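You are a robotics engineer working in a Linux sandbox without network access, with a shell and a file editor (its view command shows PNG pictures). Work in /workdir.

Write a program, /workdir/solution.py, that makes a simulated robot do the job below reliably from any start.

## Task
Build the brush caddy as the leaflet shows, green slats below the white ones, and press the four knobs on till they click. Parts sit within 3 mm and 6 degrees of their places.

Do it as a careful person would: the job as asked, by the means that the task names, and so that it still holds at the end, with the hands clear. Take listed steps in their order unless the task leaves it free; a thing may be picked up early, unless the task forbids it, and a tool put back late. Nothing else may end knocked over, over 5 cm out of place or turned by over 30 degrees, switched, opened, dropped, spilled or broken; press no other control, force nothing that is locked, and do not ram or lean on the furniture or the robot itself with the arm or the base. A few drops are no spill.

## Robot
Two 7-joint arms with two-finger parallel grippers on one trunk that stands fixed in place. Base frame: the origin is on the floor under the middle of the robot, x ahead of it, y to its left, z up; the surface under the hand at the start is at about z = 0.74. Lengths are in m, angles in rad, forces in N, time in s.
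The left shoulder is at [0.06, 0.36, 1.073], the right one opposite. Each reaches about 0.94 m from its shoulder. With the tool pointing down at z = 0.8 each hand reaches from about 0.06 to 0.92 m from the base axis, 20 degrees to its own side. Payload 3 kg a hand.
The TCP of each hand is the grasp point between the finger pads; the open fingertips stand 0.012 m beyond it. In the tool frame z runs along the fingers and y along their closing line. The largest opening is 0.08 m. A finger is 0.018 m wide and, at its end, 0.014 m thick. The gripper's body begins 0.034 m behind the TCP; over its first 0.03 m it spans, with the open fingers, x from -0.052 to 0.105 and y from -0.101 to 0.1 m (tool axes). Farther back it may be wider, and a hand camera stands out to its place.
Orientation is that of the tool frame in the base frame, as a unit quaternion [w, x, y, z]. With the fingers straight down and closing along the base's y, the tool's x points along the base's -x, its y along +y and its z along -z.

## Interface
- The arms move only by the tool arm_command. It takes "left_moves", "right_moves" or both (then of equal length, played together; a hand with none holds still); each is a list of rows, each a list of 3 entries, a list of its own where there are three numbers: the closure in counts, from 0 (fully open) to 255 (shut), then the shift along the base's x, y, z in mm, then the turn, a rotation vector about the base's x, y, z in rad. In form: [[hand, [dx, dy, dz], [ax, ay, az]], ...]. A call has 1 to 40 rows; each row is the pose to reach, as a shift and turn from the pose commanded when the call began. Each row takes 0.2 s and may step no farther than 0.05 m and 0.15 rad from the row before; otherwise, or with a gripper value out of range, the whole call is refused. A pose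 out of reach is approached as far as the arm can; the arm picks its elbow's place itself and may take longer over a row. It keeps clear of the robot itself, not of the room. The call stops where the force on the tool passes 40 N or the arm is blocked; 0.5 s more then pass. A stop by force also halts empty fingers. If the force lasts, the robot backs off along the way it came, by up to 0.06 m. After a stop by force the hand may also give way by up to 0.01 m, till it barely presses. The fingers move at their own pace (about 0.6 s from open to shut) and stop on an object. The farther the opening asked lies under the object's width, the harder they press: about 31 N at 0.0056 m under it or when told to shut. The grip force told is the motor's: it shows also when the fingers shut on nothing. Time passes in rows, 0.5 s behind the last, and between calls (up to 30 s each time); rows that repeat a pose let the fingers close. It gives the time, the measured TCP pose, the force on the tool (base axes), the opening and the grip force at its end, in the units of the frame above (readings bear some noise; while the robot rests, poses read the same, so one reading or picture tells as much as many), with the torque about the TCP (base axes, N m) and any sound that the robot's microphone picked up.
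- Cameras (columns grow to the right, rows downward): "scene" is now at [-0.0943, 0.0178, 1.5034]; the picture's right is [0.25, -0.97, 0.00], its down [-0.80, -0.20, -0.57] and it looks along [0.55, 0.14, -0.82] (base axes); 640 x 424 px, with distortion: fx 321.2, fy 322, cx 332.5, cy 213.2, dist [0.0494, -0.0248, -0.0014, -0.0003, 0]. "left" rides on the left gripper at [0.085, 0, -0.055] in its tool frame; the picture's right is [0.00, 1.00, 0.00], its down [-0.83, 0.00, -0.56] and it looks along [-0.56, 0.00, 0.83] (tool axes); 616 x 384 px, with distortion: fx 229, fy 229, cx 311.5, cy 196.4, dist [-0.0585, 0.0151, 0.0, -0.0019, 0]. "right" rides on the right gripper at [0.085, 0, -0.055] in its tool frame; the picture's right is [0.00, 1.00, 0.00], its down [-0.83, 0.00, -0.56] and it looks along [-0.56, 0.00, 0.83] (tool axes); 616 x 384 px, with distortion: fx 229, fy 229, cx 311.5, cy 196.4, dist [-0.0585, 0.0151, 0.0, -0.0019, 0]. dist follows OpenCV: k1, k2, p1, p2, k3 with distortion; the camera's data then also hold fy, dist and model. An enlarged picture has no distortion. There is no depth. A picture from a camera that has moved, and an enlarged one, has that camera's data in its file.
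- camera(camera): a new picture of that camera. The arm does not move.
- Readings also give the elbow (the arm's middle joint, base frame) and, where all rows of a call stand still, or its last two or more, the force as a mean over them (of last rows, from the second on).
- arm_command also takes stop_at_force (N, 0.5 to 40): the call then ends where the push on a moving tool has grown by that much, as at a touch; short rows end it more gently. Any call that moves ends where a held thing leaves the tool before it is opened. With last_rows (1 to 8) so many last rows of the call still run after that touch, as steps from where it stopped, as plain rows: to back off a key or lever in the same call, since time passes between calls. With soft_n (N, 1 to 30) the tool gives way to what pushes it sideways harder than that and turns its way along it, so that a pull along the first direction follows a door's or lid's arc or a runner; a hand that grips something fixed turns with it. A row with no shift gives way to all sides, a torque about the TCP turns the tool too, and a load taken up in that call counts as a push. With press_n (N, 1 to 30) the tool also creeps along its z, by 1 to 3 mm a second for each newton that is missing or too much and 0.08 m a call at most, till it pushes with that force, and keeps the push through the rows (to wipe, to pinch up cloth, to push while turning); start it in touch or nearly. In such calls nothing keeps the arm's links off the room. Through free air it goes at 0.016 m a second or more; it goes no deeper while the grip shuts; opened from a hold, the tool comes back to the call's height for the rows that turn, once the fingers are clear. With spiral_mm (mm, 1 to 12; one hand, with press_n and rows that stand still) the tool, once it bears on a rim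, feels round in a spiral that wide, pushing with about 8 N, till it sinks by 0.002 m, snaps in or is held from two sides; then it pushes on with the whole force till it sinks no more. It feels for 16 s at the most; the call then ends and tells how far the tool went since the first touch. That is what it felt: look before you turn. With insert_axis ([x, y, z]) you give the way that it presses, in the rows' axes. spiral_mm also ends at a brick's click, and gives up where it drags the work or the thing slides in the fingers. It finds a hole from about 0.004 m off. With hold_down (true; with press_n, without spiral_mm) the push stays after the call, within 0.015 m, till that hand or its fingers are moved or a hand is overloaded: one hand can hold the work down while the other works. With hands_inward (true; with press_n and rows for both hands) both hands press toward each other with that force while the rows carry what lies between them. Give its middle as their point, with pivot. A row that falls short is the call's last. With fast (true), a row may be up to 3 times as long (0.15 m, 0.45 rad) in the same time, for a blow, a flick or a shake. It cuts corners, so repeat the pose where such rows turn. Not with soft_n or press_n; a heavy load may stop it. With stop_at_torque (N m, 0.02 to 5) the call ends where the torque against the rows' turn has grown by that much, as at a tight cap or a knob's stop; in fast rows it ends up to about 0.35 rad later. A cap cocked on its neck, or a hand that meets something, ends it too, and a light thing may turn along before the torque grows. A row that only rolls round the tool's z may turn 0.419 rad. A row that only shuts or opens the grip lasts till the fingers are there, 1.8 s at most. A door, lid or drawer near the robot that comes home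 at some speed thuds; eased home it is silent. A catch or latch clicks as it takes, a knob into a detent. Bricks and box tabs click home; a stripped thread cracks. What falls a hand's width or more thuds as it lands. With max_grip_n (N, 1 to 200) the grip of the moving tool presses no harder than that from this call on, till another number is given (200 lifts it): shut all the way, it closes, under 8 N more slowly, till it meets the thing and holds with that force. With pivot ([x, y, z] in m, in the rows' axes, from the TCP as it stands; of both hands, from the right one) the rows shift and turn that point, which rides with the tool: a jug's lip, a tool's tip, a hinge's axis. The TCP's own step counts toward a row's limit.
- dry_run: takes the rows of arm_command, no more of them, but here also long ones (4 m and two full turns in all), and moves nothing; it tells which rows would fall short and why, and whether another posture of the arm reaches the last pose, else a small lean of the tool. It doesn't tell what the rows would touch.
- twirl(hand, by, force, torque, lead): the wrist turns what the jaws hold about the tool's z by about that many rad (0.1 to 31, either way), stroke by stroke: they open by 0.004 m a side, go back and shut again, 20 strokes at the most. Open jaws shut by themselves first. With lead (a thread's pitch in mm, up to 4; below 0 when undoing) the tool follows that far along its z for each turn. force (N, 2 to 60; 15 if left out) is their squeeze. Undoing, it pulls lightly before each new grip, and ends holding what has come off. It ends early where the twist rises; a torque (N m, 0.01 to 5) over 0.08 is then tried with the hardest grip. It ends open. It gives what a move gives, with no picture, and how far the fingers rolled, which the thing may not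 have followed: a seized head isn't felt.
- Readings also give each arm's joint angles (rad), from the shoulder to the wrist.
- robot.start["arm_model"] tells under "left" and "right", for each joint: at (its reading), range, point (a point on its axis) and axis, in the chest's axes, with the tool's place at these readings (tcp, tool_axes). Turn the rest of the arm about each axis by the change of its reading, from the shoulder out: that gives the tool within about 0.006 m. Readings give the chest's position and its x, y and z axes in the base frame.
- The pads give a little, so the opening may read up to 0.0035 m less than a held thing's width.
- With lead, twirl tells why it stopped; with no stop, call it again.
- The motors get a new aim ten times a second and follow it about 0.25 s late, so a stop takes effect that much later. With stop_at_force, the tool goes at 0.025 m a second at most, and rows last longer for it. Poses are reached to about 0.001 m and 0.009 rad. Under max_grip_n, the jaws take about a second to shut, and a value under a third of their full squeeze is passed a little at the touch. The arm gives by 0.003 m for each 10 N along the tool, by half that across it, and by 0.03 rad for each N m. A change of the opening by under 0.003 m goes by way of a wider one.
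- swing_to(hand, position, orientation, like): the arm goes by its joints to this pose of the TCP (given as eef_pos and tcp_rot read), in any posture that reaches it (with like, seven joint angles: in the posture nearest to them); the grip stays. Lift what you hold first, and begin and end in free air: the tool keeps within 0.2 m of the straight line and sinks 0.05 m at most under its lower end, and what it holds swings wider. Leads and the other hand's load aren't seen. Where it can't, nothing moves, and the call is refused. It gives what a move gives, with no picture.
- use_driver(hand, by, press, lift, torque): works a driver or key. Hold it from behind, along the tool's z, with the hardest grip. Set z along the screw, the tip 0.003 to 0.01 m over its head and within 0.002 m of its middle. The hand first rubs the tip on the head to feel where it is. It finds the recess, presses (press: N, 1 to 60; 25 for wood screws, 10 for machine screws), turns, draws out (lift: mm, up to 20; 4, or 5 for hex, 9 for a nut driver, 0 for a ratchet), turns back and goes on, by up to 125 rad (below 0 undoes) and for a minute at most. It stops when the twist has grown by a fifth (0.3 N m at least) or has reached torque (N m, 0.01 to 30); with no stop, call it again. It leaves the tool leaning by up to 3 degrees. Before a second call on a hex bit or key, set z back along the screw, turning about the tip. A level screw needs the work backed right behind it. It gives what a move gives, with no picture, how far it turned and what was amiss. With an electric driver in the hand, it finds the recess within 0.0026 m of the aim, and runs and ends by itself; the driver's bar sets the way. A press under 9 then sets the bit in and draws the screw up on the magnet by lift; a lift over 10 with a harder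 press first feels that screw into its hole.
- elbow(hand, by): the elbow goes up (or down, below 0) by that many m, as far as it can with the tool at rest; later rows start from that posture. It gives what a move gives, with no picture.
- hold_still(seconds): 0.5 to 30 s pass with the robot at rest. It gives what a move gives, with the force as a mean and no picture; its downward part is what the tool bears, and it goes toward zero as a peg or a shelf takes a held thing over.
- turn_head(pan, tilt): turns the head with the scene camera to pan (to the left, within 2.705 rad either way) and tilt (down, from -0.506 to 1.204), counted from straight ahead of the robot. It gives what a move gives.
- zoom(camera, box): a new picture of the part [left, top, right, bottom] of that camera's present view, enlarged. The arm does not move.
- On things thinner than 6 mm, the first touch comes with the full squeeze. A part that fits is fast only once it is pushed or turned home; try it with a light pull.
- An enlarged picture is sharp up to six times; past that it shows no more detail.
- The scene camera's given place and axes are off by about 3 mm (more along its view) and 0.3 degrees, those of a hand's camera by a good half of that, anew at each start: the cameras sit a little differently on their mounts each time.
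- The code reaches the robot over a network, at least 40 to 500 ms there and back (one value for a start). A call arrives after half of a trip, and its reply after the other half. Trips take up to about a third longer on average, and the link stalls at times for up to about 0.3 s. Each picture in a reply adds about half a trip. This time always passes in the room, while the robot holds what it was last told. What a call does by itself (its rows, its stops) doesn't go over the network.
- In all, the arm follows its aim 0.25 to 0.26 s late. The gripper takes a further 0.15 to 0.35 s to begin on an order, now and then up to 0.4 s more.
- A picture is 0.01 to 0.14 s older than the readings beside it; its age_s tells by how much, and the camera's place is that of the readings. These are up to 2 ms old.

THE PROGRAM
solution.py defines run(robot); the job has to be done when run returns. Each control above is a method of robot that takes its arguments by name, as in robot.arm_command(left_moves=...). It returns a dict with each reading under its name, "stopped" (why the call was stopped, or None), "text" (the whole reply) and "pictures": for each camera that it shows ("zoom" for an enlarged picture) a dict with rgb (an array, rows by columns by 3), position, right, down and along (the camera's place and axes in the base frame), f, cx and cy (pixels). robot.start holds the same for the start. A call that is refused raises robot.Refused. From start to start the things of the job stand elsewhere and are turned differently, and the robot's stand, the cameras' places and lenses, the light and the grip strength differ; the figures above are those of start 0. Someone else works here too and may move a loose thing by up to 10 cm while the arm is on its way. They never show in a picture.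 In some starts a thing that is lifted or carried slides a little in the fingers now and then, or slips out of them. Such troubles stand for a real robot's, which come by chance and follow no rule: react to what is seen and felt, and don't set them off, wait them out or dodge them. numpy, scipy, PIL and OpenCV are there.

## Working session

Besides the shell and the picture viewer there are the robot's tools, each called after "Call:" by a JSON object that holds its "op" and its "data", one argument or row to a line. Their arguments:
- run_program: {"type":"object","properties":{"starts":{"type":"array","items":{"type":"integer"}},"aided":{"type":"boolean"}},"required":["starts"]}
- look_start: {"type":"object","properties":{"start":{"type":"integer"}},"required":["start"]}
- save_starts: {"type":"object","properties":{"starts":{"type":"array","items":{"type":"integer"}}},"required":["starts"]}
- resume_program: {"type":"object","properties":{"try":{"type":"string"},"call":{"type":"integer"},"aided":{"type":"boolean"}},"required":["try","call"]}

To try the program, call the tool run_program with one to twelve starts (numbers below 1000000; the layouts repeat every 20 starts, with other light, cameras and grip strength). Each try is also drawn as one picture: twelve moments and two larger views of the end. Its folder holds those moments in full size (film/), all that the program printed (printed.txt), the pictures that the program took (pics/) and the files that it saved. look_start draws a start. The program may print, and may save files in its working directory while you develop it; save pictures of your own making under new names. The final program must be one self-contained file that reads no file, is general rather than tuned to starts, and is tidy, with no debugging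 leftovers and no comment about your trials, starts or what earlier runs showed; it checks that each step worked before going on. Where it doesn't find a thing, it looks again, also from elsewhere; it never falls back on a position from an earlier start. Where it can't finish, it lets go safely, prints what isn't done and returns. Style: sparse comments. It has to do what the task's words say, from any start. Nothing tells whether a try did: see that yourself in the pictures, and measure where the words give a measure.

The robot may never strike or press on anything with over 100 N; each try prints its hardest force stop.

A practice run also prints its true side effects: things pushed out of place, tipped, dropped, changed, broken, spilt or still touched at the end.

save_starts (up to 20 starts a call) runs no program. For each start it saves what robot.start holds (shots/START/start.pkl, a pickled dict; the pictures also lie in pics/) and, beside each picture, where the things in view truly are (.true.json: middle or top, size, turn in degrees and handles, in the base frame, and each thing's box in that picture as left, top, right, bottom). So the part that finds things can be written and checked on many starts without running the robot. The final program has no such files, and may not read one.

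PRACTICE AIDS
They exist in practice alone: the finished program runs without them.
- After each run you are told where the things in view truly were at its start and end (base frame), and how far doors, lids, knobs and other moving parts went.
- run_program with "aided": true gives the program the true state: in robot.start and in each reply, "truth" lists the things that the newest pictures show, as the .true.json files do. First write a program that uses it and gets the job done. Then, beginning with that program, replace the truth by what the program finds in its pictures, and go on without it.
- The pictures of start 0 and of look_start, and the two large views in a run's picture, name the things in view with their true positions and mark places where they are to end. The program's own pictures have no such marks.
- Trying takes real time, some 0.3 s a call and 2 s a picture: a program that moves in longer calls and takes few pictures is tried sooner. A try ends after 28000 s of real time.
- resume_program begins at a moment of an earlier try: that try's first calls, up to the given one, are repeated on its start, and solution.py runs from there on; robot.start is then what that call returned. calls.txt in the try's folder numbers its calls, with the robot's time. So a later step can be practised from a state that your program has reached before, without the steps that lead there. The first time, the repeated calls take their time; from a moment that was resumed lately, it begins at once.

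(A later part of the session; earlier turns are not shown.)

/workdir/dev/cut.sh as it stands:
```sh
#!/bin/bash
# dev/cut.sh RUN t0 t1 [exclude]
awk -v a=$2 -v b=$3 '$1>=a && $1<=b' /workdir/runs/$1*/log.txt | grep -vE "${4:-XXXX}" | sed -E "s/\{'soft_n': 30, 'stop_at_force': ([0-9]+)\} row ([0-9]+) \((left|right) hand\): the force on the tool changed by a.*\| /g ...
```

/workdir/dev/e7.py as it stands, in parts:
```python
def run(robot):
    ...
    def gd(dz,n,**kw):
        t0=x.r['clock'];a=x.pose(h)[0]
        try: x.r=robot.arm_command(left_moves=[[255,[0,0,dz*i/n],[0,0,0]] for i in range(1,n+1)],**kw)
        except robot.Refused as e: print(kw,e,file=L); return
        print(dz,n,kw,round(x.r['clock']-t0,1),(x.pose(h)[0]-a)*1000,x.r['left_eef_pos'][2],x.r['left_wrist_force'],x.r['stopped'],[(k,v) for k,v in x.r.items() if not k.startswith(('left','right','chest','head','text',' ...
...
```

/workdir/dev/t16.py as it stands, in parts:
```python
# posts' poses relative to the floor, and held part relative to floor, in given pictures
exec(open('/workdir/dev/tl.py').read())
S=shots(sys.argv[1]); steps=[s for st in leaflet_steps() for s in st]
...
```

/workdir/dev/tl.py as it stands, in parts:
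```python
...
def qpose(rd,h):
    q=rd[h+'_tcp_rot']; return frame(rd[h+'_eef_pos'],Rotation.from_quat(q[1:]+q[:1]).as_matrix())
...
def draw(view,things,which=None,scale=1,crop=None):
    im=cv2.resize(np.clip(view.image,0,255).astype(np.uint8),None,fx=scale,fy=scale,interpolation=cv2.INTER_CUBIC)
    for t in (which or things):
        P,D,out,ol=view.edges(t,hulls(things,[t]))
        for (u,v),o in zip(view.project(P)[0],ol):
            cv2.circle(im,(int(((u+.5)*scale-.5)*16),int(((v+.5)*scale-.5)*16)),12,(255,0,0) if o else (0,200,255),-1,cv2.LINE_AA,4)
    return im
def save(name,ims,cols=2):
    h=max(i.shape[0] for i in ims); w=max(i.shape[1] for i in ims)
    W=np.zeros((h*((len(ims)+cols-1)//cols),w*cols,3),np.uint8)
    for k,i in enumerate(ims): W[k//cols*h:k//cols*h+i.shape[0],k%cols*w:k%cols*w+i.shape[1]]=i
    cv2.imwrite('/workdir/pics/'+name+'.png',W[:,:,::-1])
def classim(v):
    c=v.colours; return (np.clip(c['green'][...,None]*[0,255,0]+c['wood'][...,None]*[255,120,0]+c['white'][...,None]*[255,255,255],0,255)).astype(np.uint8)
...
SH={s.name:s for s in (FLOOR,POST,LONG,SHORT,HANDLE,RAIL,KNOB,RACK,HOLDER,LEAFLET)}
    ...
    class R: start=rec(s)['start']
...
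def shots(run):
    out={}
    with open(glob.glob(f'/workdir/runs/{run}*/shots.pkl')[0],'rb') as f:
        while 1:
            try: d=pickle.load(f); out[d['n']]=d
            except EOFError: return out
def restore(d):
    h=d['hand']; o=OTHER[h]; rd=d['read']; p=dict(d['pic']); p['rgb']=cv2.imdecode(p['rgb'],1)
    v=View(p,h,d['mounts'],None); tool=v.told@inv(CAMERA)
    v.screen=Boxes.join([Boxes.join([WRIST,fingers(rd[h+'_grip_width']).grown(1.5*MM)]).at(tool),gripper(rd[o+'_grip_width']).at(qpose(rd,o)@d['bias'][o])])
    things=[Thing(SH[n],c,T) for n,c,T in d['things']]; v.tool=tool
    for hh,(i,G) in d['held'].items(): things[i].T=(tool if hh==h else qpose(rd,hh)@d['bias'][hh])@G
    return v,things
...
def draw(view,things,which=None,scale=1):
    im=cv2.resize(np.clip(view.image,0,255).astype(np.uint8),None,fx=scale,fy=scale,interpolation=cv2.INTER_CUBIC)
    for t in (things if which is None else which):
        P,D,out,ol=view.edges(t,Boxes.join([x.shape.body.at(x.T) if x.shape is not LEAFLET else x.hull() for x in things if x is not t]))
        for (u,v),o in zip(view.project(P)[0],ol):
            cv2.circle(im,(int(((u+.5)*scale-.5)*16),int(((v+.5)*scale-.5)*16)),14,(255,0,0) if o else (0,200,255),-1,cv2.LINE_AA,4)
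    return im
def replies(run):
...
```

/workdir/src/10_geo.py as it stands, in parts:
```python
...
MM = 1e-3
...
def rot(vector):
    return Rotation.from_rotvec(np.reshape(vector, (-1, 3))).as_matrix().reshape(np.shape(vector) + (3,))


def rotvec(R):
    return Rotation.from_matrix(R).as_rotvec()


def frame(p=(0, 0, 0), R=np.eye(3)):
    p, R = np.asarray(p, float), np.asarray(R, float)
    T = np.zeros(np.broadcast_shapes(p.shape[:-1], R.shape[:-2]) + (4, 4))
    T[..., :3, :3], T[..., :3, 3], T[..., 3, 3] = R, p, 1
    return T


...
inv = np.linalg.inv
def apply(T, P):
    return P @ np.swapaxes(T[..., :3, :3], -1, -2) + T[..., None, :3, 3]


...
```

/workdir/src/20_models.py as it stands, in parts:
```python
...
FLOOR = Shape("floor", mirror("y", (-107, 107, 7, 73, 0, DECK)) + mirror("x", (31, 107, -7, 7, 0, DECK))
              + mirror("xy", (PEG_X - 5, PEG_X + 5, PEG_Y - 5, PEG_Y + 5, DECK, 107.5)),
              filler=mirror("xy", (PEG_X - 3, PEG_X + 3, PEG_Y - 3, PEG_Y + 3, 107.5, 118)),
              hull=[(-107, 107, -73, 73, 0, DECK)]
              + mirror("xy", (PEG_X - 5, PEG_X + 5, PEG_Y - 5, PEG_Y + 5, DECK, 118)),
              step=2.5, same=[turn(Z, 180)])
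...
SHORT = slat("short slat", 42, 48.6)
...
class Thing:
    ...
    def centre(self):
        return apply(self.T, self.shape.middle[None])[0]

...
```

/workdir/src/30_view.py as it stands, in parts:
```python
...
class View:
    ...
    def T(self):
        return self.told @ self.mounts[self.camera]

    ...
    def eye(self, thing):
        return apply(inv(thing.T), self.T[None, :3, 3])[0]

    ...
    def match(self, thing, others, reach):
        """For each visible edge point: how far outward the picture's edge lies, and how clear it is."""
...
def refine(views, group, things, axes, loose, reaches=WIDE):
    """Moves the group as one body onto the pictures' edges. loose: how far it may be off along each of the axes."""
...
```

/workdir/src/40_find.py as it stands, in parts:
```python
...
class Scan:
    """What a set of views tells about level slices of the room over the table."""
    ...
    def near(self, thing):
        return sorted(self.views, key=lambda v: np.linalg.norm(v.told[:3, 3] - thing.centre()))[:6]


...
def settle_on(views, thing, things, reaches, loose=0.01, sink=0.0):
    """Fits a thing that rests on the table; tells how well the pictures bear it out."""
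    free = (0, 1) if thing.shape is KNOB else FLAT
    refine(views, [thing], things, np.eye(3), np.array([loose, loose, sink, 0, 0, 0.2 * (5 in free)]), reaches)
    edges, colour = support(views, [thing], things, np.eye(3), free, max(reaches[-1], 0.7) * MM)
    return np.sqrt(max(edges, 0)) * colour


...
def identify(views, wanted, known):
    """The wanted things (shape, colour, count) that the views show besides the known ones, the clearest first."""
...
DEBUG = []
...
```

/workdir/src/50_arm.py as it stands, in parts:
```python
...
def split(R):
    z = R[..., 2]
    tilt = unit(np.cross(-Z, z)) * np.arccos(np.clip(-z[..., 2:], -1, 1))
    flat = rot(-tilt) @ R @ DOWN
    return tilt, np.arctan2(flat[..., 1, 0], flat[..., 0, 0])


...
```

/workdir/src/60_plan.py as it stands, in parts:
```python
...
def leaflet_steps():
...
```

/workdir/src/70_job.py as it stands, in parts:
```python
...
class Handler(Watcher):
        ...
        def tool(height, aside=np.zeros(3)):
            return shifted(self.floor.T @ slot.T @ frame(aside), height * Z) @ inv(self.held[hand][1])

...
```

```bash
cd /workdir; cat > dev/show2.py <<'E'
# python3 dev/show2.py scale cols RUN:n[r|c] ...   (r raw, c classes)
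exec(open('/workdir/dev/tl.py').read())
ims=[]; C={}
for a in sys.argv[3:]:
    run,n=a.split(':'); S=C.setdefault(run,None) or C.__setitem__(run,shots(run)) or C[run]
    v,things=restore(S[int(n.rstrip('rc'))]); k=float(sys.argv[1])*616/v.size[0]
    im=cv2.resize(classim(v),None,fx=k,fy=k) if n[-1]=='c' else draw(v,things,[] if n[-1]=='r' else None,k)
    cv2.putText(im,a,(4,16),0,.5,(255,255,0),1); ims.append(im)
save('show',ims,int(sys.argv[2]))
E
python3 dev/show2.py 0.8 3 017_start88:114 017_start88:114r 017_start88:114c 017_start94:99 017_start94:99r 017_start94:99c 017_start89:80 017_start89:80r 017_start89:80c
```

```text
(no output)
```

View /workdir/pics/show.png

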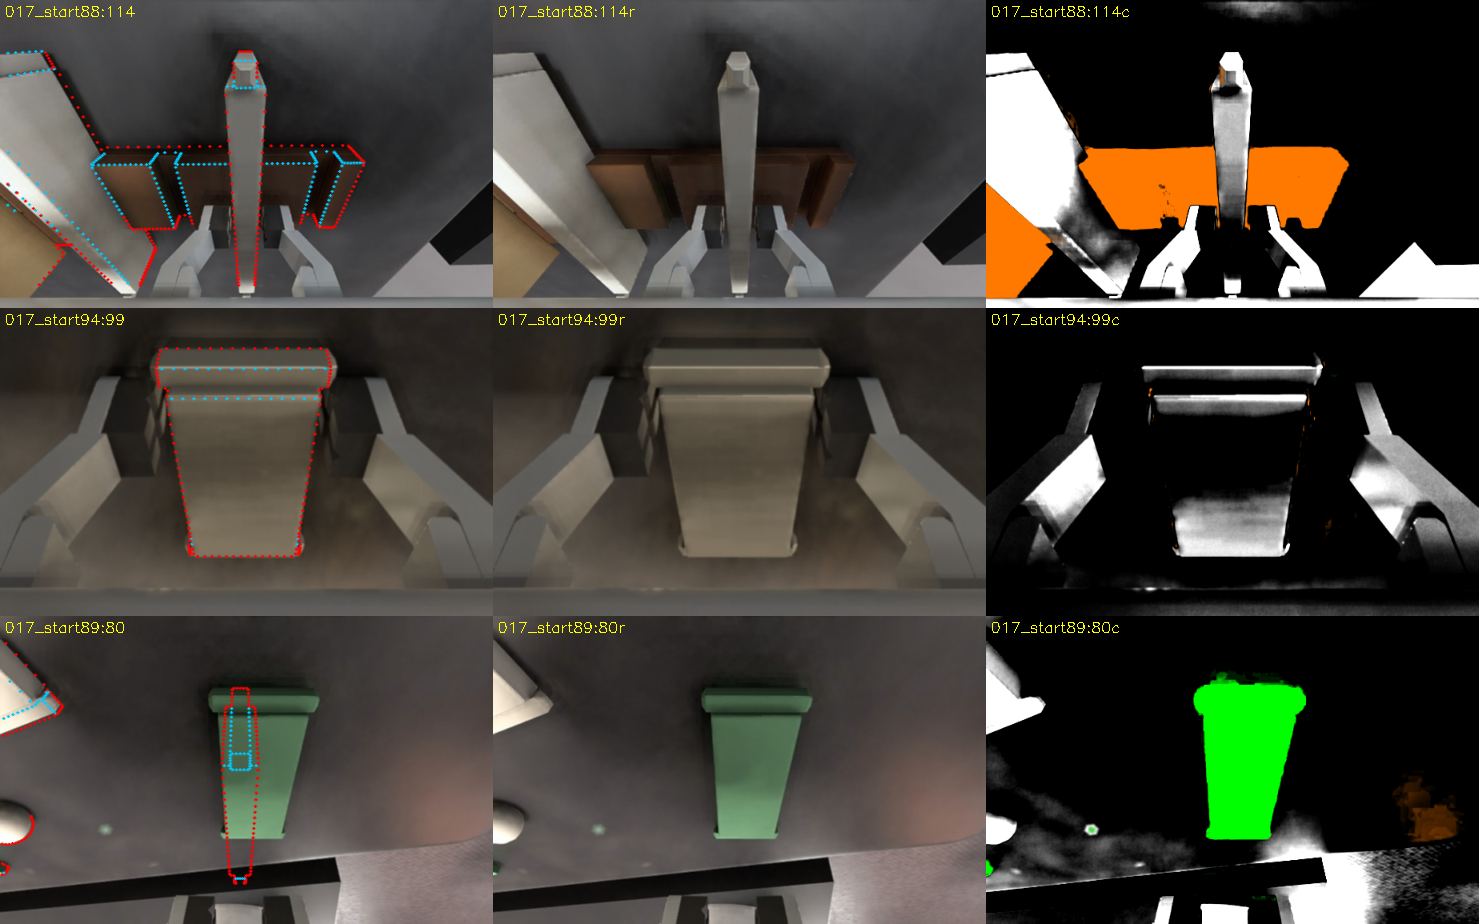

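```bash
cd /workdir; cat > /tmp/d.py <<'E'
exec(open('/workdir/dev/tl.py').read())
S=shots('017_start89'); v,things=restore(S[80])
t=min([t for t in things if t.shape is SHORT and t.colour=='green'],key=lambda t:np.linalg.norm(t.centre()-v.tool[:3,3])); print(t.centre(),t.T[2,:3])
for rng in (range(1,9),range(81,89)):
    V=[restore(S[n])[0] for n in rng]
    for x in V: x.mounts=S[80]['mounts']
    th=things if rng[0]>1 else restore(S[20])[1]
    t0=min([u for u in th if u.shape is SHORT and u.colour=='green'],key=lambda u:np.linalg.norm(u.centre()-t.centre())); print('then',t0.centre(),t0.T[2,:3])
    print('fit as is',settle_on(Scan(V).near(t0),t0,th,(3,2,1.5),0.005))
    DEBUG.clear(); f=identify(V,[(SHORT,'green',1)],[u for u in th if u is not t0])
    for u,ok,c in DEBUG[:8]: print(u,u.centre(),u.T[2,:3],round(u.fit,2),ok,c)
    if rng[0]==1: save('show',[draw(x,th,None,1) for x in Scan(V).near(t0)[:4]],2)
E
python3 /tmp/d.py; grep -E "found|gone|TROUBLE|CLEAR|SET" runs/017_start89/log.txt | cut -c1-150
```

```text
[ 0.31 -0.43  0.76] [0. 0. 1.]
then [ 0.31 -0.43  0.76] [0. 0. 1.]
fit as is 0.5443313669567544
green short slat [ 0.31 -0.43  0.76] [0. 0. 1.] 0.55 False False
green short slat [ 0.32 -0.44  0.75] [-0.  1.  0.] 0.53 False False
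green short slat [ 0.31 -0.43  0.76] [0. 0. 1.] 0.55 True False
green short slat [ 0.32 -0.44  0.75] [-0.  1.  0.] 0.53 0 True
then [ 0.31 -0.43  0.76] [0. 0. 1.]
fit as is 0.6207485900061209
green short slat [ 0.31 -0.44  0.75] [ 0.  1. -0.] 0.87 True False
green short slat [ 0.32 -0.44  0.75] [-0.  1. -0.] 0.67 0 True
green short slat [ 0.32 -0.43  0.76] [0. 0. 1.] 0.63 0 True
green short slat [ 0.32 -0.43  0.76] [0. 0. 1.] 0.56 0 True
   24.3 c18 p8 found 24 0.60
  109.4 c49 p16 CLEAR knob [ 0.61 -0.02  0.75] 2.09
  128.8 c57 p18 SET DOWN knob [0.71 0.23 0.75] 2.20
  323.0 c145 p36 TROUBLE the left hand did not get through (None)
  359.1 c167 p44 TROUBLE the left hand has no free way
  633.6 c314 p80 TROUBLE the green short slat is not where it was
  677.9 c339 p89 TROUBLE the green short slat is not where it was
  723.7 c363 p98 TROUBLE the green short slat is not where it was
  772.6 c388 p107 TROUBLE the green short slat is not where it was
```

View /workdir/pics/show.png

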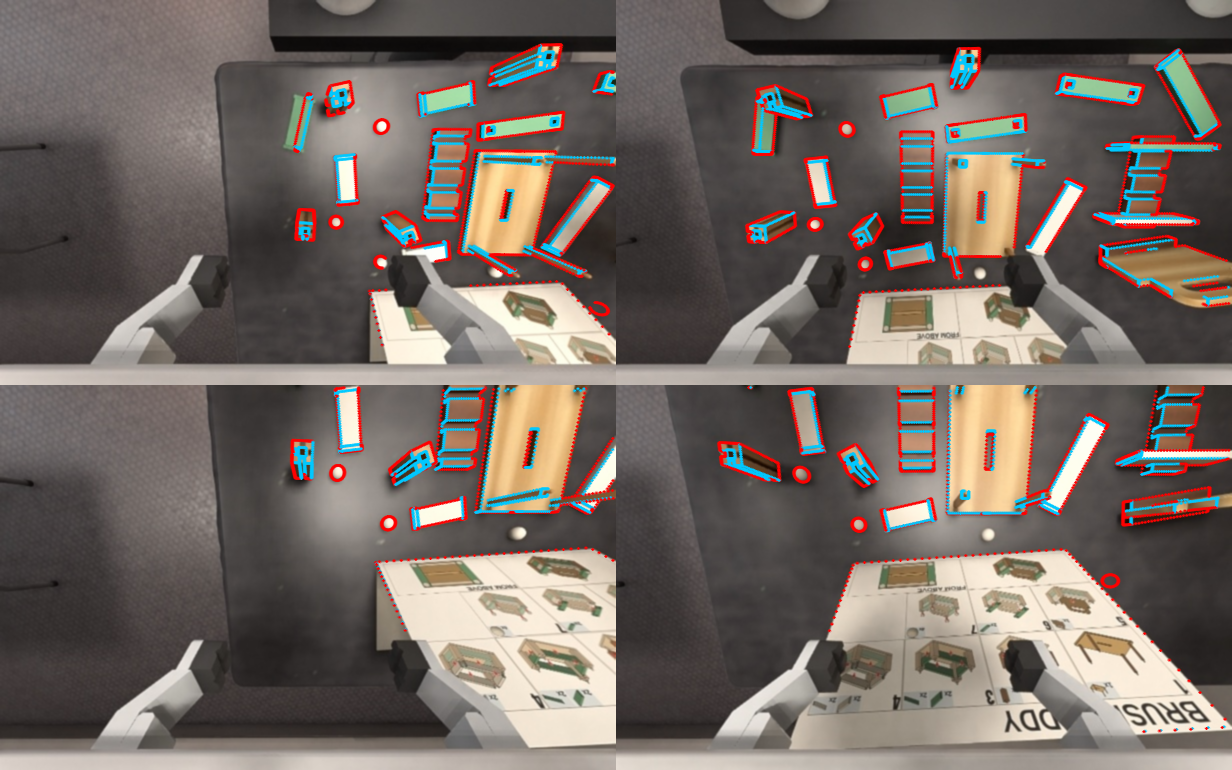

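```bash
cd /workdir; dev/cut.sh 017_start84 470 520 | cut -c1-200; echo; dev/cut.sh 017_start88 580 760 | cut -c1-200; echo; grep -h " held " runs/017_start*/log.txt | awk '{gsub(/[\[\]dr]/," "); print}' | awk '{ if ($6*$6+$8*$8>9 || $10*$10>9) print }' | cut -c1-100; grep -h "caddy d" runs/017_start89/log.txt | awk '{l=$0; gsub(/[\[\]dr]/," "); if ($6*$6+$7*$7>4) print l}'
```

```text
 475.8 c220 p54 travel right 19 [0.49 -0.35 0.8 ] off 1.92 0.42 dq 2.37
 475.8 c221 p55 spot green short slat 0.89 0.83 d[1.7 0. 0.3] r[-0. 0.6 0. ]
 480.7 c224 p56 spot green short slat 0.77 0.83 d[-0.3 0. -0. ] r[0. -0. 0.]
 483.1 c225 p56 closed 34.30 [0.3 0.4 0.4] d[-0.1 0.9 0.1] r[0.5 0.1 -0.2]
 483.1 c226 p56 > arm_command {'soft_n': 30, 'stop_at_force': 12} row 7 (right hand): the held thing left the tool; the commanded | None [[0.0, 1.1, -
 485.6 c226 p56 TROUBLE the green short slat slipped out of the right hand
 485.6 c226 p56 elbow before [0.17 0.42 -0.04 2.32 -0.41 0.86 -0.36] [-2.16 -0.61 2.35 2.33 0.17 0.81 -0.78]
 487.4 c227 p56 elbow after [-2.68 -0.45 2.82 2.33 -0.25 0.82 -0.48]
 493.0 c229 p56 travel right 17 [0.28 -0.56 1.12] off 3.49 0.38 dq 2.36
 517.6 c247 p64 caddy d[-0.8 -0.9 0. ] r[0. -0. 0.2] 0.68 0.95
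 517.6 c247 p64 found green short slat [0.47 -0.37 0.75] [-0. 1. 0.] 0.79;
 517.6 c247 p64 missing []
 517.6 c247 p64 PLAN green short slat [0.47 -0.37 0.75] 15.28 ['r510', 'l401']
 517.6 c247 p64 elbow before [-0.73 -0.84 0. 2.67 -0. 1.31 -0.73] [-2.61 1.4 2.35 2.58 -0.8 1.8 0.14]

 581.3 c300 p73 closed 11.30 [-0.4 0.8 0.8] d[0.2 0.5 0.1] r[-0.1 0.1 0.3]
 584.7 c302 p73 elbow before [0.25 -0.05 -0.01 2.48 1.21 0.83 -0.43] [1.74 -0.75 -1.52 2.59 0.11 0.36 0.3 ]
 587.0 c303 p73 elbow after [1.25 -0.1 -1. 2.5 1.16 0.76 -0.41]
 591.7 c305 p73 travel right 14 [0.28 -0.56 1.12] off 2.75 0.27 dq 0.77
 591.7 c305 p73 ON (2.8, ['l0'], array([92., 0., 33.]))
 598.9 c307 p73 travel left 24 [0.49 0.01 0.91] off 2.18 0.27 dq 0.58
 598.9 c308 p74 caddy d[-0.2 2. 0. ] r[-0. -0. -0.1] 0.62 0.97
 598.9 c308 p74 held 1 d[-1.1 0.3 0.4] r[0. -0.3 0.1] 0.92 0.92
 602.9 c311 p75 caddy d[-0.1 -0.3 0. ] r[-0. 0. 0.1] 0.75 0.98
 602.9 c311 p75 held 1 d[-2.5 -0. 1. ] r[0. -0.6 0. ] 0.90 0.90
 605.6 c312 p75 ON (4.0, ['l0'], array([92., 0., 33.]))
 607.1 c314 p76 caddy d[0. 0.1 0. ] r[-0. 0. -0.1] 0.66 0.97
 607.1 c314 p76 held 1 d[2.3 0. -0.7] r[0. 0.4 0. ] 0.93 0.93
 611.2 c317 p77 caddy d[-0.2 -0.1 0. ] r[-0. -0. 0.] 0.75 0.98
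 611.2 c317 p77 held 1 d[-2.2 -0. 0.7] r[0. -0.3 -0. ] 0.92 0.92
 612.7 c318 p77 aimed 0 d[-0.3 0.1 0.1] r[-0.3 -0. 0.3]
 612.7 c319 p77 > arm_command g4 row4 None [[-0.4, 1.0, -0.3]]
 614.1 c319 p77 down 83.10 of 32.00 [-0.4 1. -0.3] [0.02 0. 0.03] 
 616.4 c322 p78 caddy d[0.1 -0.1 0. ] r[-0. 0. 0.] 0.74 0.97
 616.4 c322 p78 held 1 d[-0.4 0.1 0.3] r[0. 0.3 0. ] 0.92 0.92
 617.8 c323 p78 aimed 1 d[-0.4 -0.6 -0. ] r[-0.2 0.3 0.2]
 617.8 c324 p78 > arm_command g4 row4 None [[-0.5, 0.4, 1.4]]
 619.1 c324 p78 down 83.07 of 32.00 [-0.5 0.4 1.4] [0.06 -0.02 0.04] 
 624.8 c327 p78 travel right 14 [0.37 -0.03 1. ] off 24.39 2.29 dq 0.09
 624.8 c327 p78 TROUBLE the right hand did not get through (None)
 629.6 c329 p78 travel right 14 [0.28 -0.56 1.12] off 3.89 0.39 dq 0.76
 632.7 c330 p78 SET DOWN green short slat [0.6 -0.06 0.76] 1.08
 637.1 c332 p78 travel left 12 [0.61 -0.07 0.81] off 1.31 0.20 dq 0.51
 639.2 c334 p78 > arm_command g3 row5 None [[-1.1, -0.8, 0.2]]
 645.5 c338 p79 spot green short slat 0.97 0.96 d[3.5 -0. 0. ] r[-0. 0. 0.1]
 656.1 c341 p79 travel left 38 [0.28 0.56 1.12] off 2.30 0.15 dq 0.12
 678.4 c359 p87 caddy d[0.9 -2.2 0. ] r[0. -0. 0.2] 0.75 0.96
 678.4 c359 p87 PLAN green short slat [0.6 -0.06 0.76] 2.92 ['l401']
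 692.4 c362 p87 travel left 37 [0.61 -0.07 0.82] off 3.56 0.19 dq 0.30
 692.4 c363 p88 spot green short slat 0.98 0.96 d[0.9 1.6 0. ] r[-0. 0. -0.1]
 696.8 c366 p89 spot green short slat 0.97 0.94 d[-0.5 0.2 0. ] r[-0. 0. 0.1]
 698.2 c367 p89 closed 11.60 [-0.9 -0.7 0.8] d[-0.3 -0.3 0. ] r[0.4 0.1 0.1]
 700.3 c368 p89 ON (2.3, ['l0'], array([92., 0., 33.]))
 700.3 c369 p89 > arm_command {} row 8 (left hand): the held thing left the tool; the commanded p | None [[-0.9, -0.7, -0.1]]
 702.9 c369 p89 TROUBLE the green short slat slipped out of the left hand
 712.3 c372 p89 travel left 34 [0.28 0.56 1.12] off 3.49 0.29 dq 0.06
 733.8 c390 p97 caddy d[0. 0. 0.] r[-0. -0. 0.] 0.74 0.96
 733.8 c390 p97 found green short slat [0.67 -0.1 0.76] [0. 0. 1.] 0.84;
 733.8 c390 p97 missing []
 733.8 c390 p97 PLAN green short slat [0.67 -0.1 0.76] 12.98 ['r431']
 748.2 c392 p97 travel right 29 [0.65 -0.08 0.82] off 3.17 0.15 dq 0.02
 748.2 c393 p98 spot green short slat 0.99 0.97 d[0.2 1.5 0. ] r[-0. 0. 0.]
 752.9 c396 p99 spot green short slat 0.89 0.94 d[0.4 -0.1 0. ] r[0. 0. -0.]
 754.5 c397 p99 closed 11.40 [0.1 -0.5 -0.3] d[0.3 -0.7 -0.3] r[0.1 0.1 0.1]
 756.6 c398 p99 ON (7.6, ['r0'], array([92., 0., 33.]))

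  130.6 c70 p22   hel  1    0.6 -0.1 15.4     0.1  0.8 -0.   0.53 0.86
  434.8 c238 p56   hel  1   1.4 0.  0.6    -0.  -3.2 -0.   0.74 0.74
  644.9 c359 p80   hel  2    3.  -0.1 -2.     0.  0.4 0.   0.87 0.87
  483.1 c226 p56    > a m_comman  {'soft_n': 30, 'stop_at_fo ce': 12}  ow 7 ( ight han ): the hel  t
  850.5 c450 p111   hel  2    4.8  0.1 -1.2    -0.   1.8  0.1  0.79 0.79
  468.0 c240 p65   hel  2   -0.3  0.1 -1.3     0.  -7.5  0.   0.69 0.89
  449.2 c230 p60   hel  2    3.3  0.  -2.4    -0.   1.2 -0.   0.92 0.92
  500.7 c252 p64   hel  1   -0.9 -0.   2.1    -0.  -6.7 -0.   0.37 0.77
  550.5 c286 p72   hel  2    3.2  0.  -3.9     0.  -1.7  0.   0.82 0.82
  439.8 c217 p60   caddy d[-0.1 -2.6  0. ] r[-0.   0.   1.4] 0.86 1.00
  446.2 c222 p61   caddy d[-0.1 -3.5  0. ] r[-0.   0.   1.9] 0.86 1.00
  452.1 c227 p62   caddy d[-0.6 -3.4  0. ] r[-0.   0.   1.9] 0.90 1.00
  457.8 c232 p63   caddy d[ 2.3 -4.7  0. ] r[-0.   0.   1.9] 0.89 1.00
  468.0 c240 p65   caddy d[-0.5 -4.9  0. ] r[-0.   0.   2.4] 0.91 1.00
```

```bash
cd /workdir; python3 dev/show2.py 1.2 2 017_start88:75r 017_start88:76 017_start88:75 017_start88:77 017_start89:59 017_start89:63; dev/cut.sh 017_start89 405 480 "arm_command" | cut -c1-110
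```

```text
 406.9 c197 p55 ON (0.6, ['r0'], array([-92., 58., 54.]))
 413.9 c199 p55 travel right 24 [0.38 0.03 0.95] off 1.99 0.29 dq 1.32
 413.9 c200 p56 caddy d[0.7 -0.5 0. ] r[0. 0. 0.2] 0.69 1.00
 413.9 c200 p56 held 1 d[-0.5 0.2 0.9] r[0. 0.9 0. ] 0.91 0.91
 417.1 c203 p57 caddy d[0. -0.2 0. ] r[0. 0. 0.1] 0.73 1.00
 417.1 c203 p57 held 1 d[0.2 0. 0.1] r[0. 1.4 -0. ] 0.90 0.90
 418.9 c204 p57 aimed 0 d[0.2 -0.1 0.2] r[0.1 0.1 -0.1]
 421.3 c205 p57 down 93.76 of 3.00 [-1. 0.5 0.9] [0.06 0.03 -0.03] 
 423.8 c208 p58 caddy d[0.1 -0.9 -0. ] r[0. 0. 0.6] 0.72 1.00
 423.8 c208 p58 held 1 d[0.3 0. 0.1] r[0. 1.3 0. ] 0.94 0.94
 425.3 c209 p58 aimed 1 d[0.2 -0.8 0.2] r[0.1 0.6 -0. ]
 426.8 c210 p58 down 94.65 of 3.00 [0. 1.3 0.5] [0.03 0.01 0.02] 
 427.9 c211 p58 elbow before [-0.74 -0.86 -0. 2.68 0. 1.31 -0.75] [-2.47 1.56 2.35 2.57 -0.87 1.95 0.24]
 429.6 c212 p58 elbow after [-2.85 1.22 2.43 2.62 -0.66 1.62 -0.05]
 439.8 c215 p58 travel left 29 [0.61 0.01 0.95] off 1.00 0.10 dq 1.37
 439.8 c217 p60 caddy d[-0.1 -2.6 0. ] r[-0. 0. 1.4] 0.86 1.00
 439.8 c217 p60 register d[0.2 0.9 -0.4] r[0. 0. -0.3]
 439.8 c217 p60 held 2 d[0.3 0. 0. ] r[0. 0.9 -0. ] 0.72 0.72
 442.2 c218 p60 aimed 2 d[0.4 -0. 0.4] r[0.1 0.3 0.1]
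 443.7 c219 p60 down 95.84 of 3.00 [-0.1 0.2 0.6] [0.03 0.02 -0.03] 
 446.2 c222 p61 caddy d[-0.1 -3.5 0. ] r[-0. 0. 1.9] 0.86 1.00
 446.2 c222 p61 held 1 d[0.1 0. 0.1] r[0. 0.9 -0. ] 0.94 0.94
 447.9 c223 p61 aimed 3 d[0.1 -0. 0.1] r[0.3 0.4 0. ]
 449.5 c224 p61 down 95.01 of 3.00 [0. -0.2 -1. ] [-0.01 0.02 -0.04] 
 452.1 c227 p62 caddy d[-0.6 -3.4 0. ] r[-0. 0. 1.9] 0.90 1.00
 452.1 c227 p62 held 1 d[-0.1 -0. 0.1] r[-0. 0.5 0. ] 0.92 0.92
 453.9 c228 p62 aimed 4 d[-0.2 0. -0.1] r[0.5 -0.1 0.3]
 455.3 c229 p62 down 95.60 of 3.00 [-1.1 1.1 1.2] [0. 0.08 0.01] 
 457.8 c232 p63 caddy d[2.3 -4.7 0. ] r[-0. 0. 1.9] 0.89 1.00
 457.8 c232 p63 held 1 d[0.2 -0. 0. ] r[0. 1. -0.] 0.94 0.94
 459.7 c233 p63 aimed 5 d[-0.1 -0.6 -0. ] r[0.1 0.3 0.1]
 461.2 c234 p63 down 95.83 of 3.00 [0.5 0.7 1.1] [0.04 0.02 0.02] 
 462.4 c235 p63 elbow before [0.43 0.68 0.04 1.37 0.33 1.5 -2.5 ] [-0.34 1.29 1.41 1.33 -0.76 1.67 -1.91]
 464.9 c236 p63 elbow after [0.23 0.71 0.31 1.37 0.17 1.48 -2.41]
 468.0 c238 p63 travel left 5 [0.6 0.01 0.95] off 0.34 0.27 dq 0.27
 468.0 c240 p65 caddy d[-0.5 -4.9 0. ] r[-0. 0. 2.4] 0.91 1.00
 468.0 c240 p65 register d[0.3 1.2 -0.6] r[0.1 -0. -0.4]
 468.0 c240 p65 held 2 d[-0.3 0.1 -1.3] r[0. -7.5 0. ] 0.69 0.89
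 471.7 c241 p65 aimed 6 d[-0.1 -0. -0.1] r[-0. -0.1 -0.2]
 473.4 c242 p65 down 94.84 of 3.00 [-0.1 -0.1 -0.5] [-0.03 0.02 -0.01] 
 475.9 c245 p66 caddy d[0.2 -0.2 0. ] r[0. -0. 0.1] 0.57 1.00
 475.9 c245 p66 held 1 d[-0.8 -0. 0.7] r[0. 1.2 -0. ] 0.89 0.89
 477.6 c246 p66 aimed 7 d[0.1 0.8 0.1] r[0.1 0.2 -0.1]
```

View /workdir/pics/show.png

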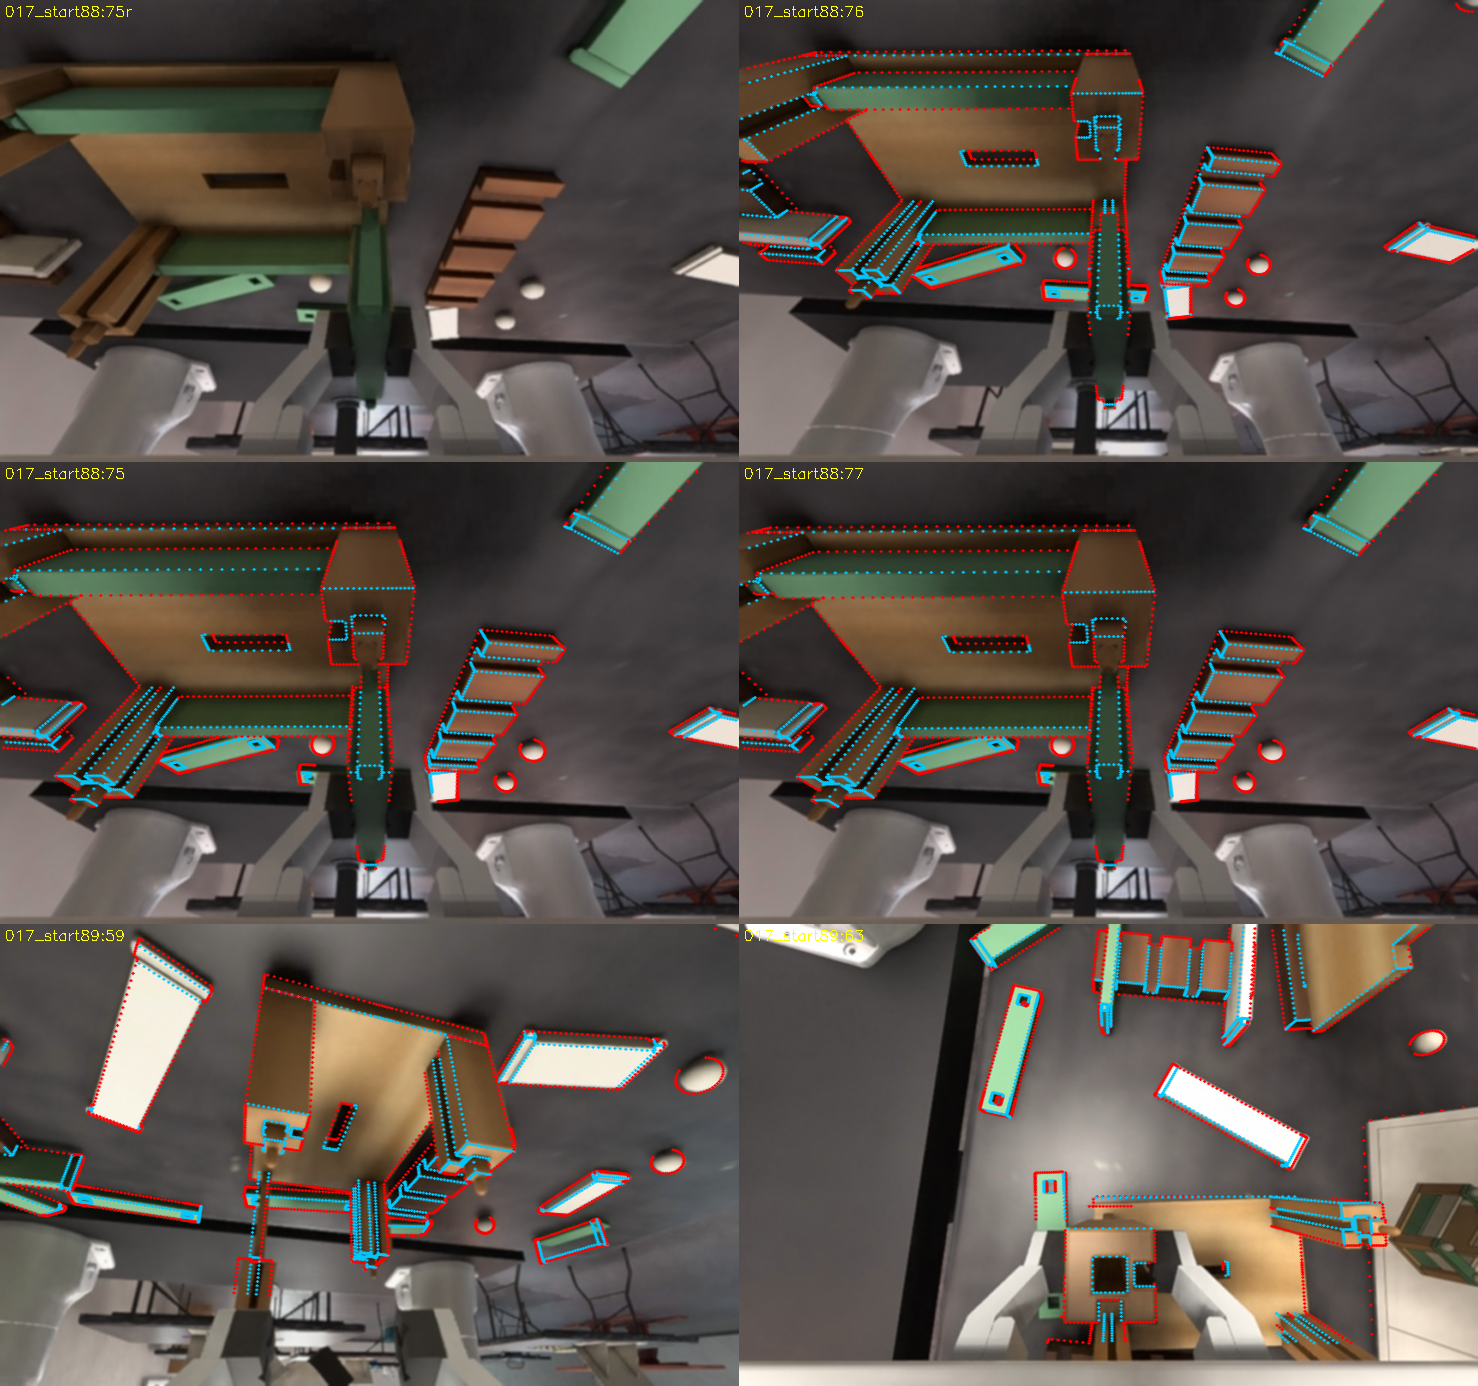

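```bash
cd /workdir; cat > dev/t17.py <<'E'
exec(open('/workdir/dev/tl.py').read())
import re
for s in sys.argv[1:]:
    run=f'017_start{s}'; S=shots(run); R=replies(run); L=open(f'/workdir/runs/{run}/log.txt').read().split('\n')
    G=None; hand=None
    slots=[sl for st in leaflet_steps() for sl in st]
    for l in L:
        m=re.match(r'\s*([\d.]+) c(\d+) p(\d+) +(\w+)(.*)',l)
        if not m: continue
        t,c,p,w,rest=float(m[1]),int(m[2]),int(m[3]),m[4],m[5]
        if w=='closed':
            rd=R[c-1]; h='left' if 'left_moves' in rd['head'] else 'right'
            if p+1 not in S or h not in S[p+1]['held']: continue
            i,Gn=S[p+1]['held'][h]
            if S[p]['held']:   # hand-over: chain from the giver's grasp-time pose
                T=qpose(rd,hand)@S[p]['bias'][hand]@G; tool=qpose(rd,h)@S[p+1]['bias'][h]
                k=min(SH[S[p]['things'][i][0]].same,key=lambda k:np.abs(inv(tool)@T@k-Gn).sum()); D=inv(tool)@T@k@inv(Gn)
                off=np.r_[(D@Gn)[:3,3]-Gn[:3,3],rotvec(D[:3,:3])]*[1,0,1,0,1,0]
                G=frame(Gn[:3,3]+off[:3],rot(off[3:])@Gn[:3,:3]); ho='H'
            else: G=Gn; ho=' '
            hand=h
        if w=='ON' and 'array' in rest:
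            pos=np.array(eval(rest[rest.index('array(')+6:].rstrip(')').replace('. ','.'),{}))*MM
            slot=min(slots,key=lambda sl:np.linalg.norm(sl.T[:3,3]-pos))
        if w=='down':
            hgt,short=map(float,re.findall(r'-?\d+\.\d+',rest)[:2])
            if S[p]['hand']!=hand or hand not in S[p]['held']: continue
            v,things=restore(S[p]); group=[next(x for x in things if x.shape is FLOOR)]+[things[i] for i in S[p]['slots'] if i is not None]
            rd=R[c-2]; k=c-2
            while 'arm_command' not in R[k]['head']: k-=1
            tool=qpose(R[k],hand)@S[min(p+1,max(S))]['bias'][hand] if 0 else qpose(R[k],hand)@inv(qpose(S[p]['read'],hand))@v.tool
            out=[]; T0=[x.T for x in group]
            for loose in ([3,3,0,0,0,20],[3,3,2,6,6,20]):
                for x,T in zip(group,T0): x.T=T
                refine([v],group,things,np.eye(3),np.array(loose)*MM); out.append(group[0].T)
            Gf=S[p+1]['held'][hand][1] if p+1 in S and hand in S[p+1]['held'] else None
            def off(F,G):
                P=inv(F@slot.T)@tool@G; k=min(slot.shape.same,key=lambda k:np.abs((P@k)[:3,:3]-np.eye(3)).sum()); P=P@k
                return np.r_[apply(P,slot.shape.foot[None])[0,:2]/MM].round(1)
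            print(s,int(t),ho,slot.shape.name[:5],'OK  ' if hgt<short+3 else 'FAIL',int(hgt),'3dof',off(out[0],G),'6dof',off(out[1],G),'z%.1f'%((out[1]-out[0])[2,3]/MM))
E
python3 dev/t17.py 80 88 94 98 89 | tr -s ' ' | sed 's/\[ /[/g' | paste - - | column -t -s$'\t'
```

```text
bash: column: command not found
```

```bash
cd /workdir; python3 dev/t17.py 80 88 94 98 89 | tr -s ' ' | sed 's/\[ /[/g; s/3dof //; s/6dof //' | paste - - -d'|'
```

```text
80 128 post FAIL 11 [0.8 0.9] [1. 1.2] z0.7|80 132 post OK 2 [0.4 0.6] [0.8 0.8] z0.6
80 192 post OK 2 [0.6 -0.2] [0.6 -0.2] z-0.0|80 238 post OK 2 [-0.4 0.3] [-0.3 0.2] z-0.5
80 292 post OK 3 [0.3 -0.4] [0.1 -0.6] z-0.6|80 364 H long FAIL 78 [-0. -0.2] [-0.1 -0.3] z-0.3
80 369 H long FAIL 78 [0.6 -0.4] [0.3 -0.4] z0.0|80 379 H long FAIL 81 [1. -0.8] [0.8 -0.8] z-0.0
80 383 H long FAIL 80 [-0.9 -0.8] [-1.1 -0.8] z-0.1|80 394 H long OK 0 [-0.4 0.5] [-0.6 0.6] z0.1
80 464 H long FAIL 80 [2. -0.2] [1.8 -0.2] z0.1|80 468 H long FAIL 82 [3. 0.2] [2.8 0.1] z0.3
80 484 H long OK 9 [0.8 1.2] [0.6 1.1] z0.2|80 530 short OK 19 [0.1 -0.9] [0.6 -0.6] z-0.0
80 632 H short FAIL 82 [0.6 0.3] [0.7 0.3] z-0.1|80 636 H short FAIL 84 [2.7 1. ] [2.8 1. ] z-0.1
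80 650 H short OK 42 [1. -0.] [1. -0.] z-0.1|80 736 H long OK 0 [-0.7 0.6] [-1.1 0.9] z0.6
80 805 H short OK 1 [-1.3 0.2] [-1.4 0.4] z0.2|80 863 H short FAIL 42 [0.5 0.1] [0.6 0.1] z0.3
80 868 H short FAIL 42 [0.4 -0.5] [0.5 -0.6] z0.3|80 881 H short FAIL 40 [1.1 0.2] [1.2 0.2] z0.3
80 885 H short FAIL 41 [0.2 -0.9] [0.3 -0.9] z0.3|80 889 H short FAIL 43 [2.6 -0.2] [2.5 -0.2] z0.1
80 894 H short FAIL 43 [1.4 -1.4] [1.6 -1.5] z0.5|80 899 H short FAIL 42 [1.2 0.4] [1.4 0.4] z0.4
80 904 H short FAIL 41 [-0.1 -2. ] [-0. -2.1] z0.4|80 908 H short FAIL 44 [1.8 -1.3] [1.9 -1.3] z0.3
80 916 H short OK 2 [-0.2 0.8] [-0.2 0.8] z0.1|80 1023 H long OK 0 [0.8 -1.1] [1.1 -0.8] z-0.5
80 1066 handl OK 2 [-0.9 0.3] [-0.7 0. ] z-0.1|80 1106 top r FAIL 9 [0.4 0.5] [0.8 1.2] z0.4
80 1111 top r OK 0 [-0.2 0.7] [0.2 1.5] z0.5|88 140 post OK 3 [-0.7 0.3] [-0.8 0.3] z-0.4
88 186 post OK 3 [-0.5 0.5] [-0.7 0.5] z-0.2|88 231 post OK 0 [0.4 -0.2] [0.3 -0.4] z-0.4
88 337 post OK 0 [0.8 -0.1] [0.5 0.3] z0.3|88 401 long OK -1 [-0.2 -0.5] [0. -0.7] z0.0
88 470 H long FAIL 80 [0.5 -0.1] [0.8 -0.3] z-0.6|88 475 H long FAIL 77 [0.8 0.3] [1. 0.2] z-0.4
88 488 H long FAIL 78 [-0.1 0. ] [0.1 -0.1] z-0.5|88 493 H long FAIL 79 [-1.1 0. ] [-0.9 -0.2] z-0.7
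88 498 H long FAIL 80 [-0.4 1.2] [-0.2 1.1] z-0.6|88 503 H long FAIL 80 [-1. -1.1] [-0.8 -1.3] z-0.6
88 513 H long FAIL 81 [-1.8 0.4] [-1.6 0.2] z-0.7|88 523 H long OK 9 [-2.1 -0.5] [-1.9 -0.7] z-0.6
88 614 H short FAIL 83 [3.8 -0. ] [3.6 -0. ] z0.0|88 619 H short FAIL 83 [4.1 0.7] [3.8 0.8] z0.2
88 773 short OK 52 [-0.2 -0. ] [-0.4 0. ] z-0.1|88 838 H short FAIL 83 [4.1 0.8] [3.7 0.7] z0.6
88 843 H short FAIL 83 [5.1 0.5] [4.6 0.3] z0.7|88 858 H short OK 18 [0.1 -0. ] [-0.4 -0.1] z0.8
88 954 long OK 0 [0.2 -0.4] [0.1 -0.4] z0.1|88 1028 H long OK 0 [-0.1 0.3] [-0.1 0. ] z0.1
94 153 post OK 0 [-0. -0.1] [0. -0.] z-0.0|94 201 post OK 0 [-0.5 -0.2] [-0.5 -0.3] z-0.2
94 257 post OK 2 [0.5 -1.2] [0.4 -1.3] z-0.0|94 292 post FAIL 94 [0.5 -0.3] [1. 0.1] z0.3
94 302 post FAIL 23 [1.5 -0.2] [2.2 0.4] z0.5|94 314 post OK 3 [1.5 0.3] [1.9 -0.1] z-0.0
94 360 long OK 1 [0.4 1.4] [0.4 1.6] z-0.3|94 401 long OK 0 [0.5 -0.9] [0.9 -1.2] z-0.6
94 437 short FAIL 82 [-1.7 -0.7] [-1.4 -1. ] z0.4|94 442 short FAIL 82 [-3. -1.2] [-2.7 -1.4] z0.7
94 458 short OK 14 [1.7 -1. ] [1.9 -1.1] z0.6|94 538 H short FAIL 80 [3.7 0.9] [3.1 1.3] z0.7
94 543 H short FAIL 80 [3.4 1.4] [2.8 1.7] z0.7|94 559 H short OK 14 [2.6 1.1] [2. 1.3] z0.7
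94 613 long OK 0 [0.2 -1.5] [0.4 -1.7] z-0.3|94 698 H long OK 0 [-1.4 1. ] [-1.1 1. ] z0.1
94 773 H short FAIL 41 [3. -1.2] [3.5 -1.4] z0.8|94 779 H short FAIL 43 [3.3 -0.6] [3.9 -0.8] z1.4
94 793 H short OK 1 [2.6 -1.4] [3.2 -1.7] z1.1|98 151 post OK 0 [0.1 0.3] [0.2 0.4] z0.4
98 211 post OK 3 [0.1 0.6] [-0.1 0.6] z-0.2|98 260 post OK 3 [-0.3 -0.3] [-0.4 -0.3] z-0.3
98 341 H post OK 3 [0.6 -0.1] [0.6 -0.2] z0.1|98 394 long OK -1 [0.2 0.9] [0.3 1.4] z0.6
98 440 long FAIL 77 [0.2 -0.1] [0.3 0.5] z-0.7|98 446 long FAIL 77 [0.9 -0.1] [0.9 0.5] z-0.6
98 458 long FAIL 81 [0.3 0.2] [0.5 0.7] z-0.4|98 464 long FAIL 79 [-1. 0.6] [-1.1 1.2] z-0.7
98 476 long OK 0 [-0.1 0.7] [-0.2 1.1] z-0.5|89 192 post OK 2 [-1. -0.3] [-0.9 -0.4] z-0.4
89 246 post OK 0 [-0.2 0.2] [-0.5 0. ] z-0.6|89 310 post OK 3 [-0.4 -0. ] [-0.6 0.1] z-0.4
89 421 post FAIL 93 [3.1 -0.3] [2.7 0.1] z0.0|89 426 post FAIL 94 [4.3 -1. ] [4.2 -0.9] z-0.2
89 443 post FAIL 95 [6.5 -0.3] [6.3 -0.1] z0.2|89 449 post FAIL 95 [6.3 -0.4] [6. -0.2] z0.2
89 455 post FAIL 95 [8.8 0.2] [8.7 0.3] z0.2|89 461 post FAIL 95 [9.6 -1.7] [9.6 -1.5] z0.4
89 473 post FAIL 94 [0.5 1. ] [0.4 1. ] z0.2|89 486 post OK 3 [-0.4 -0.2] [-0.4 -0.1] z-0.1
89 540 long OK 3 [-0.1 -0.3] [0.2 -0.3] z-0.4|89 616 H long OK 3 [-1.1 -0.6] [-1.1 -0.6] z-0.1
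```

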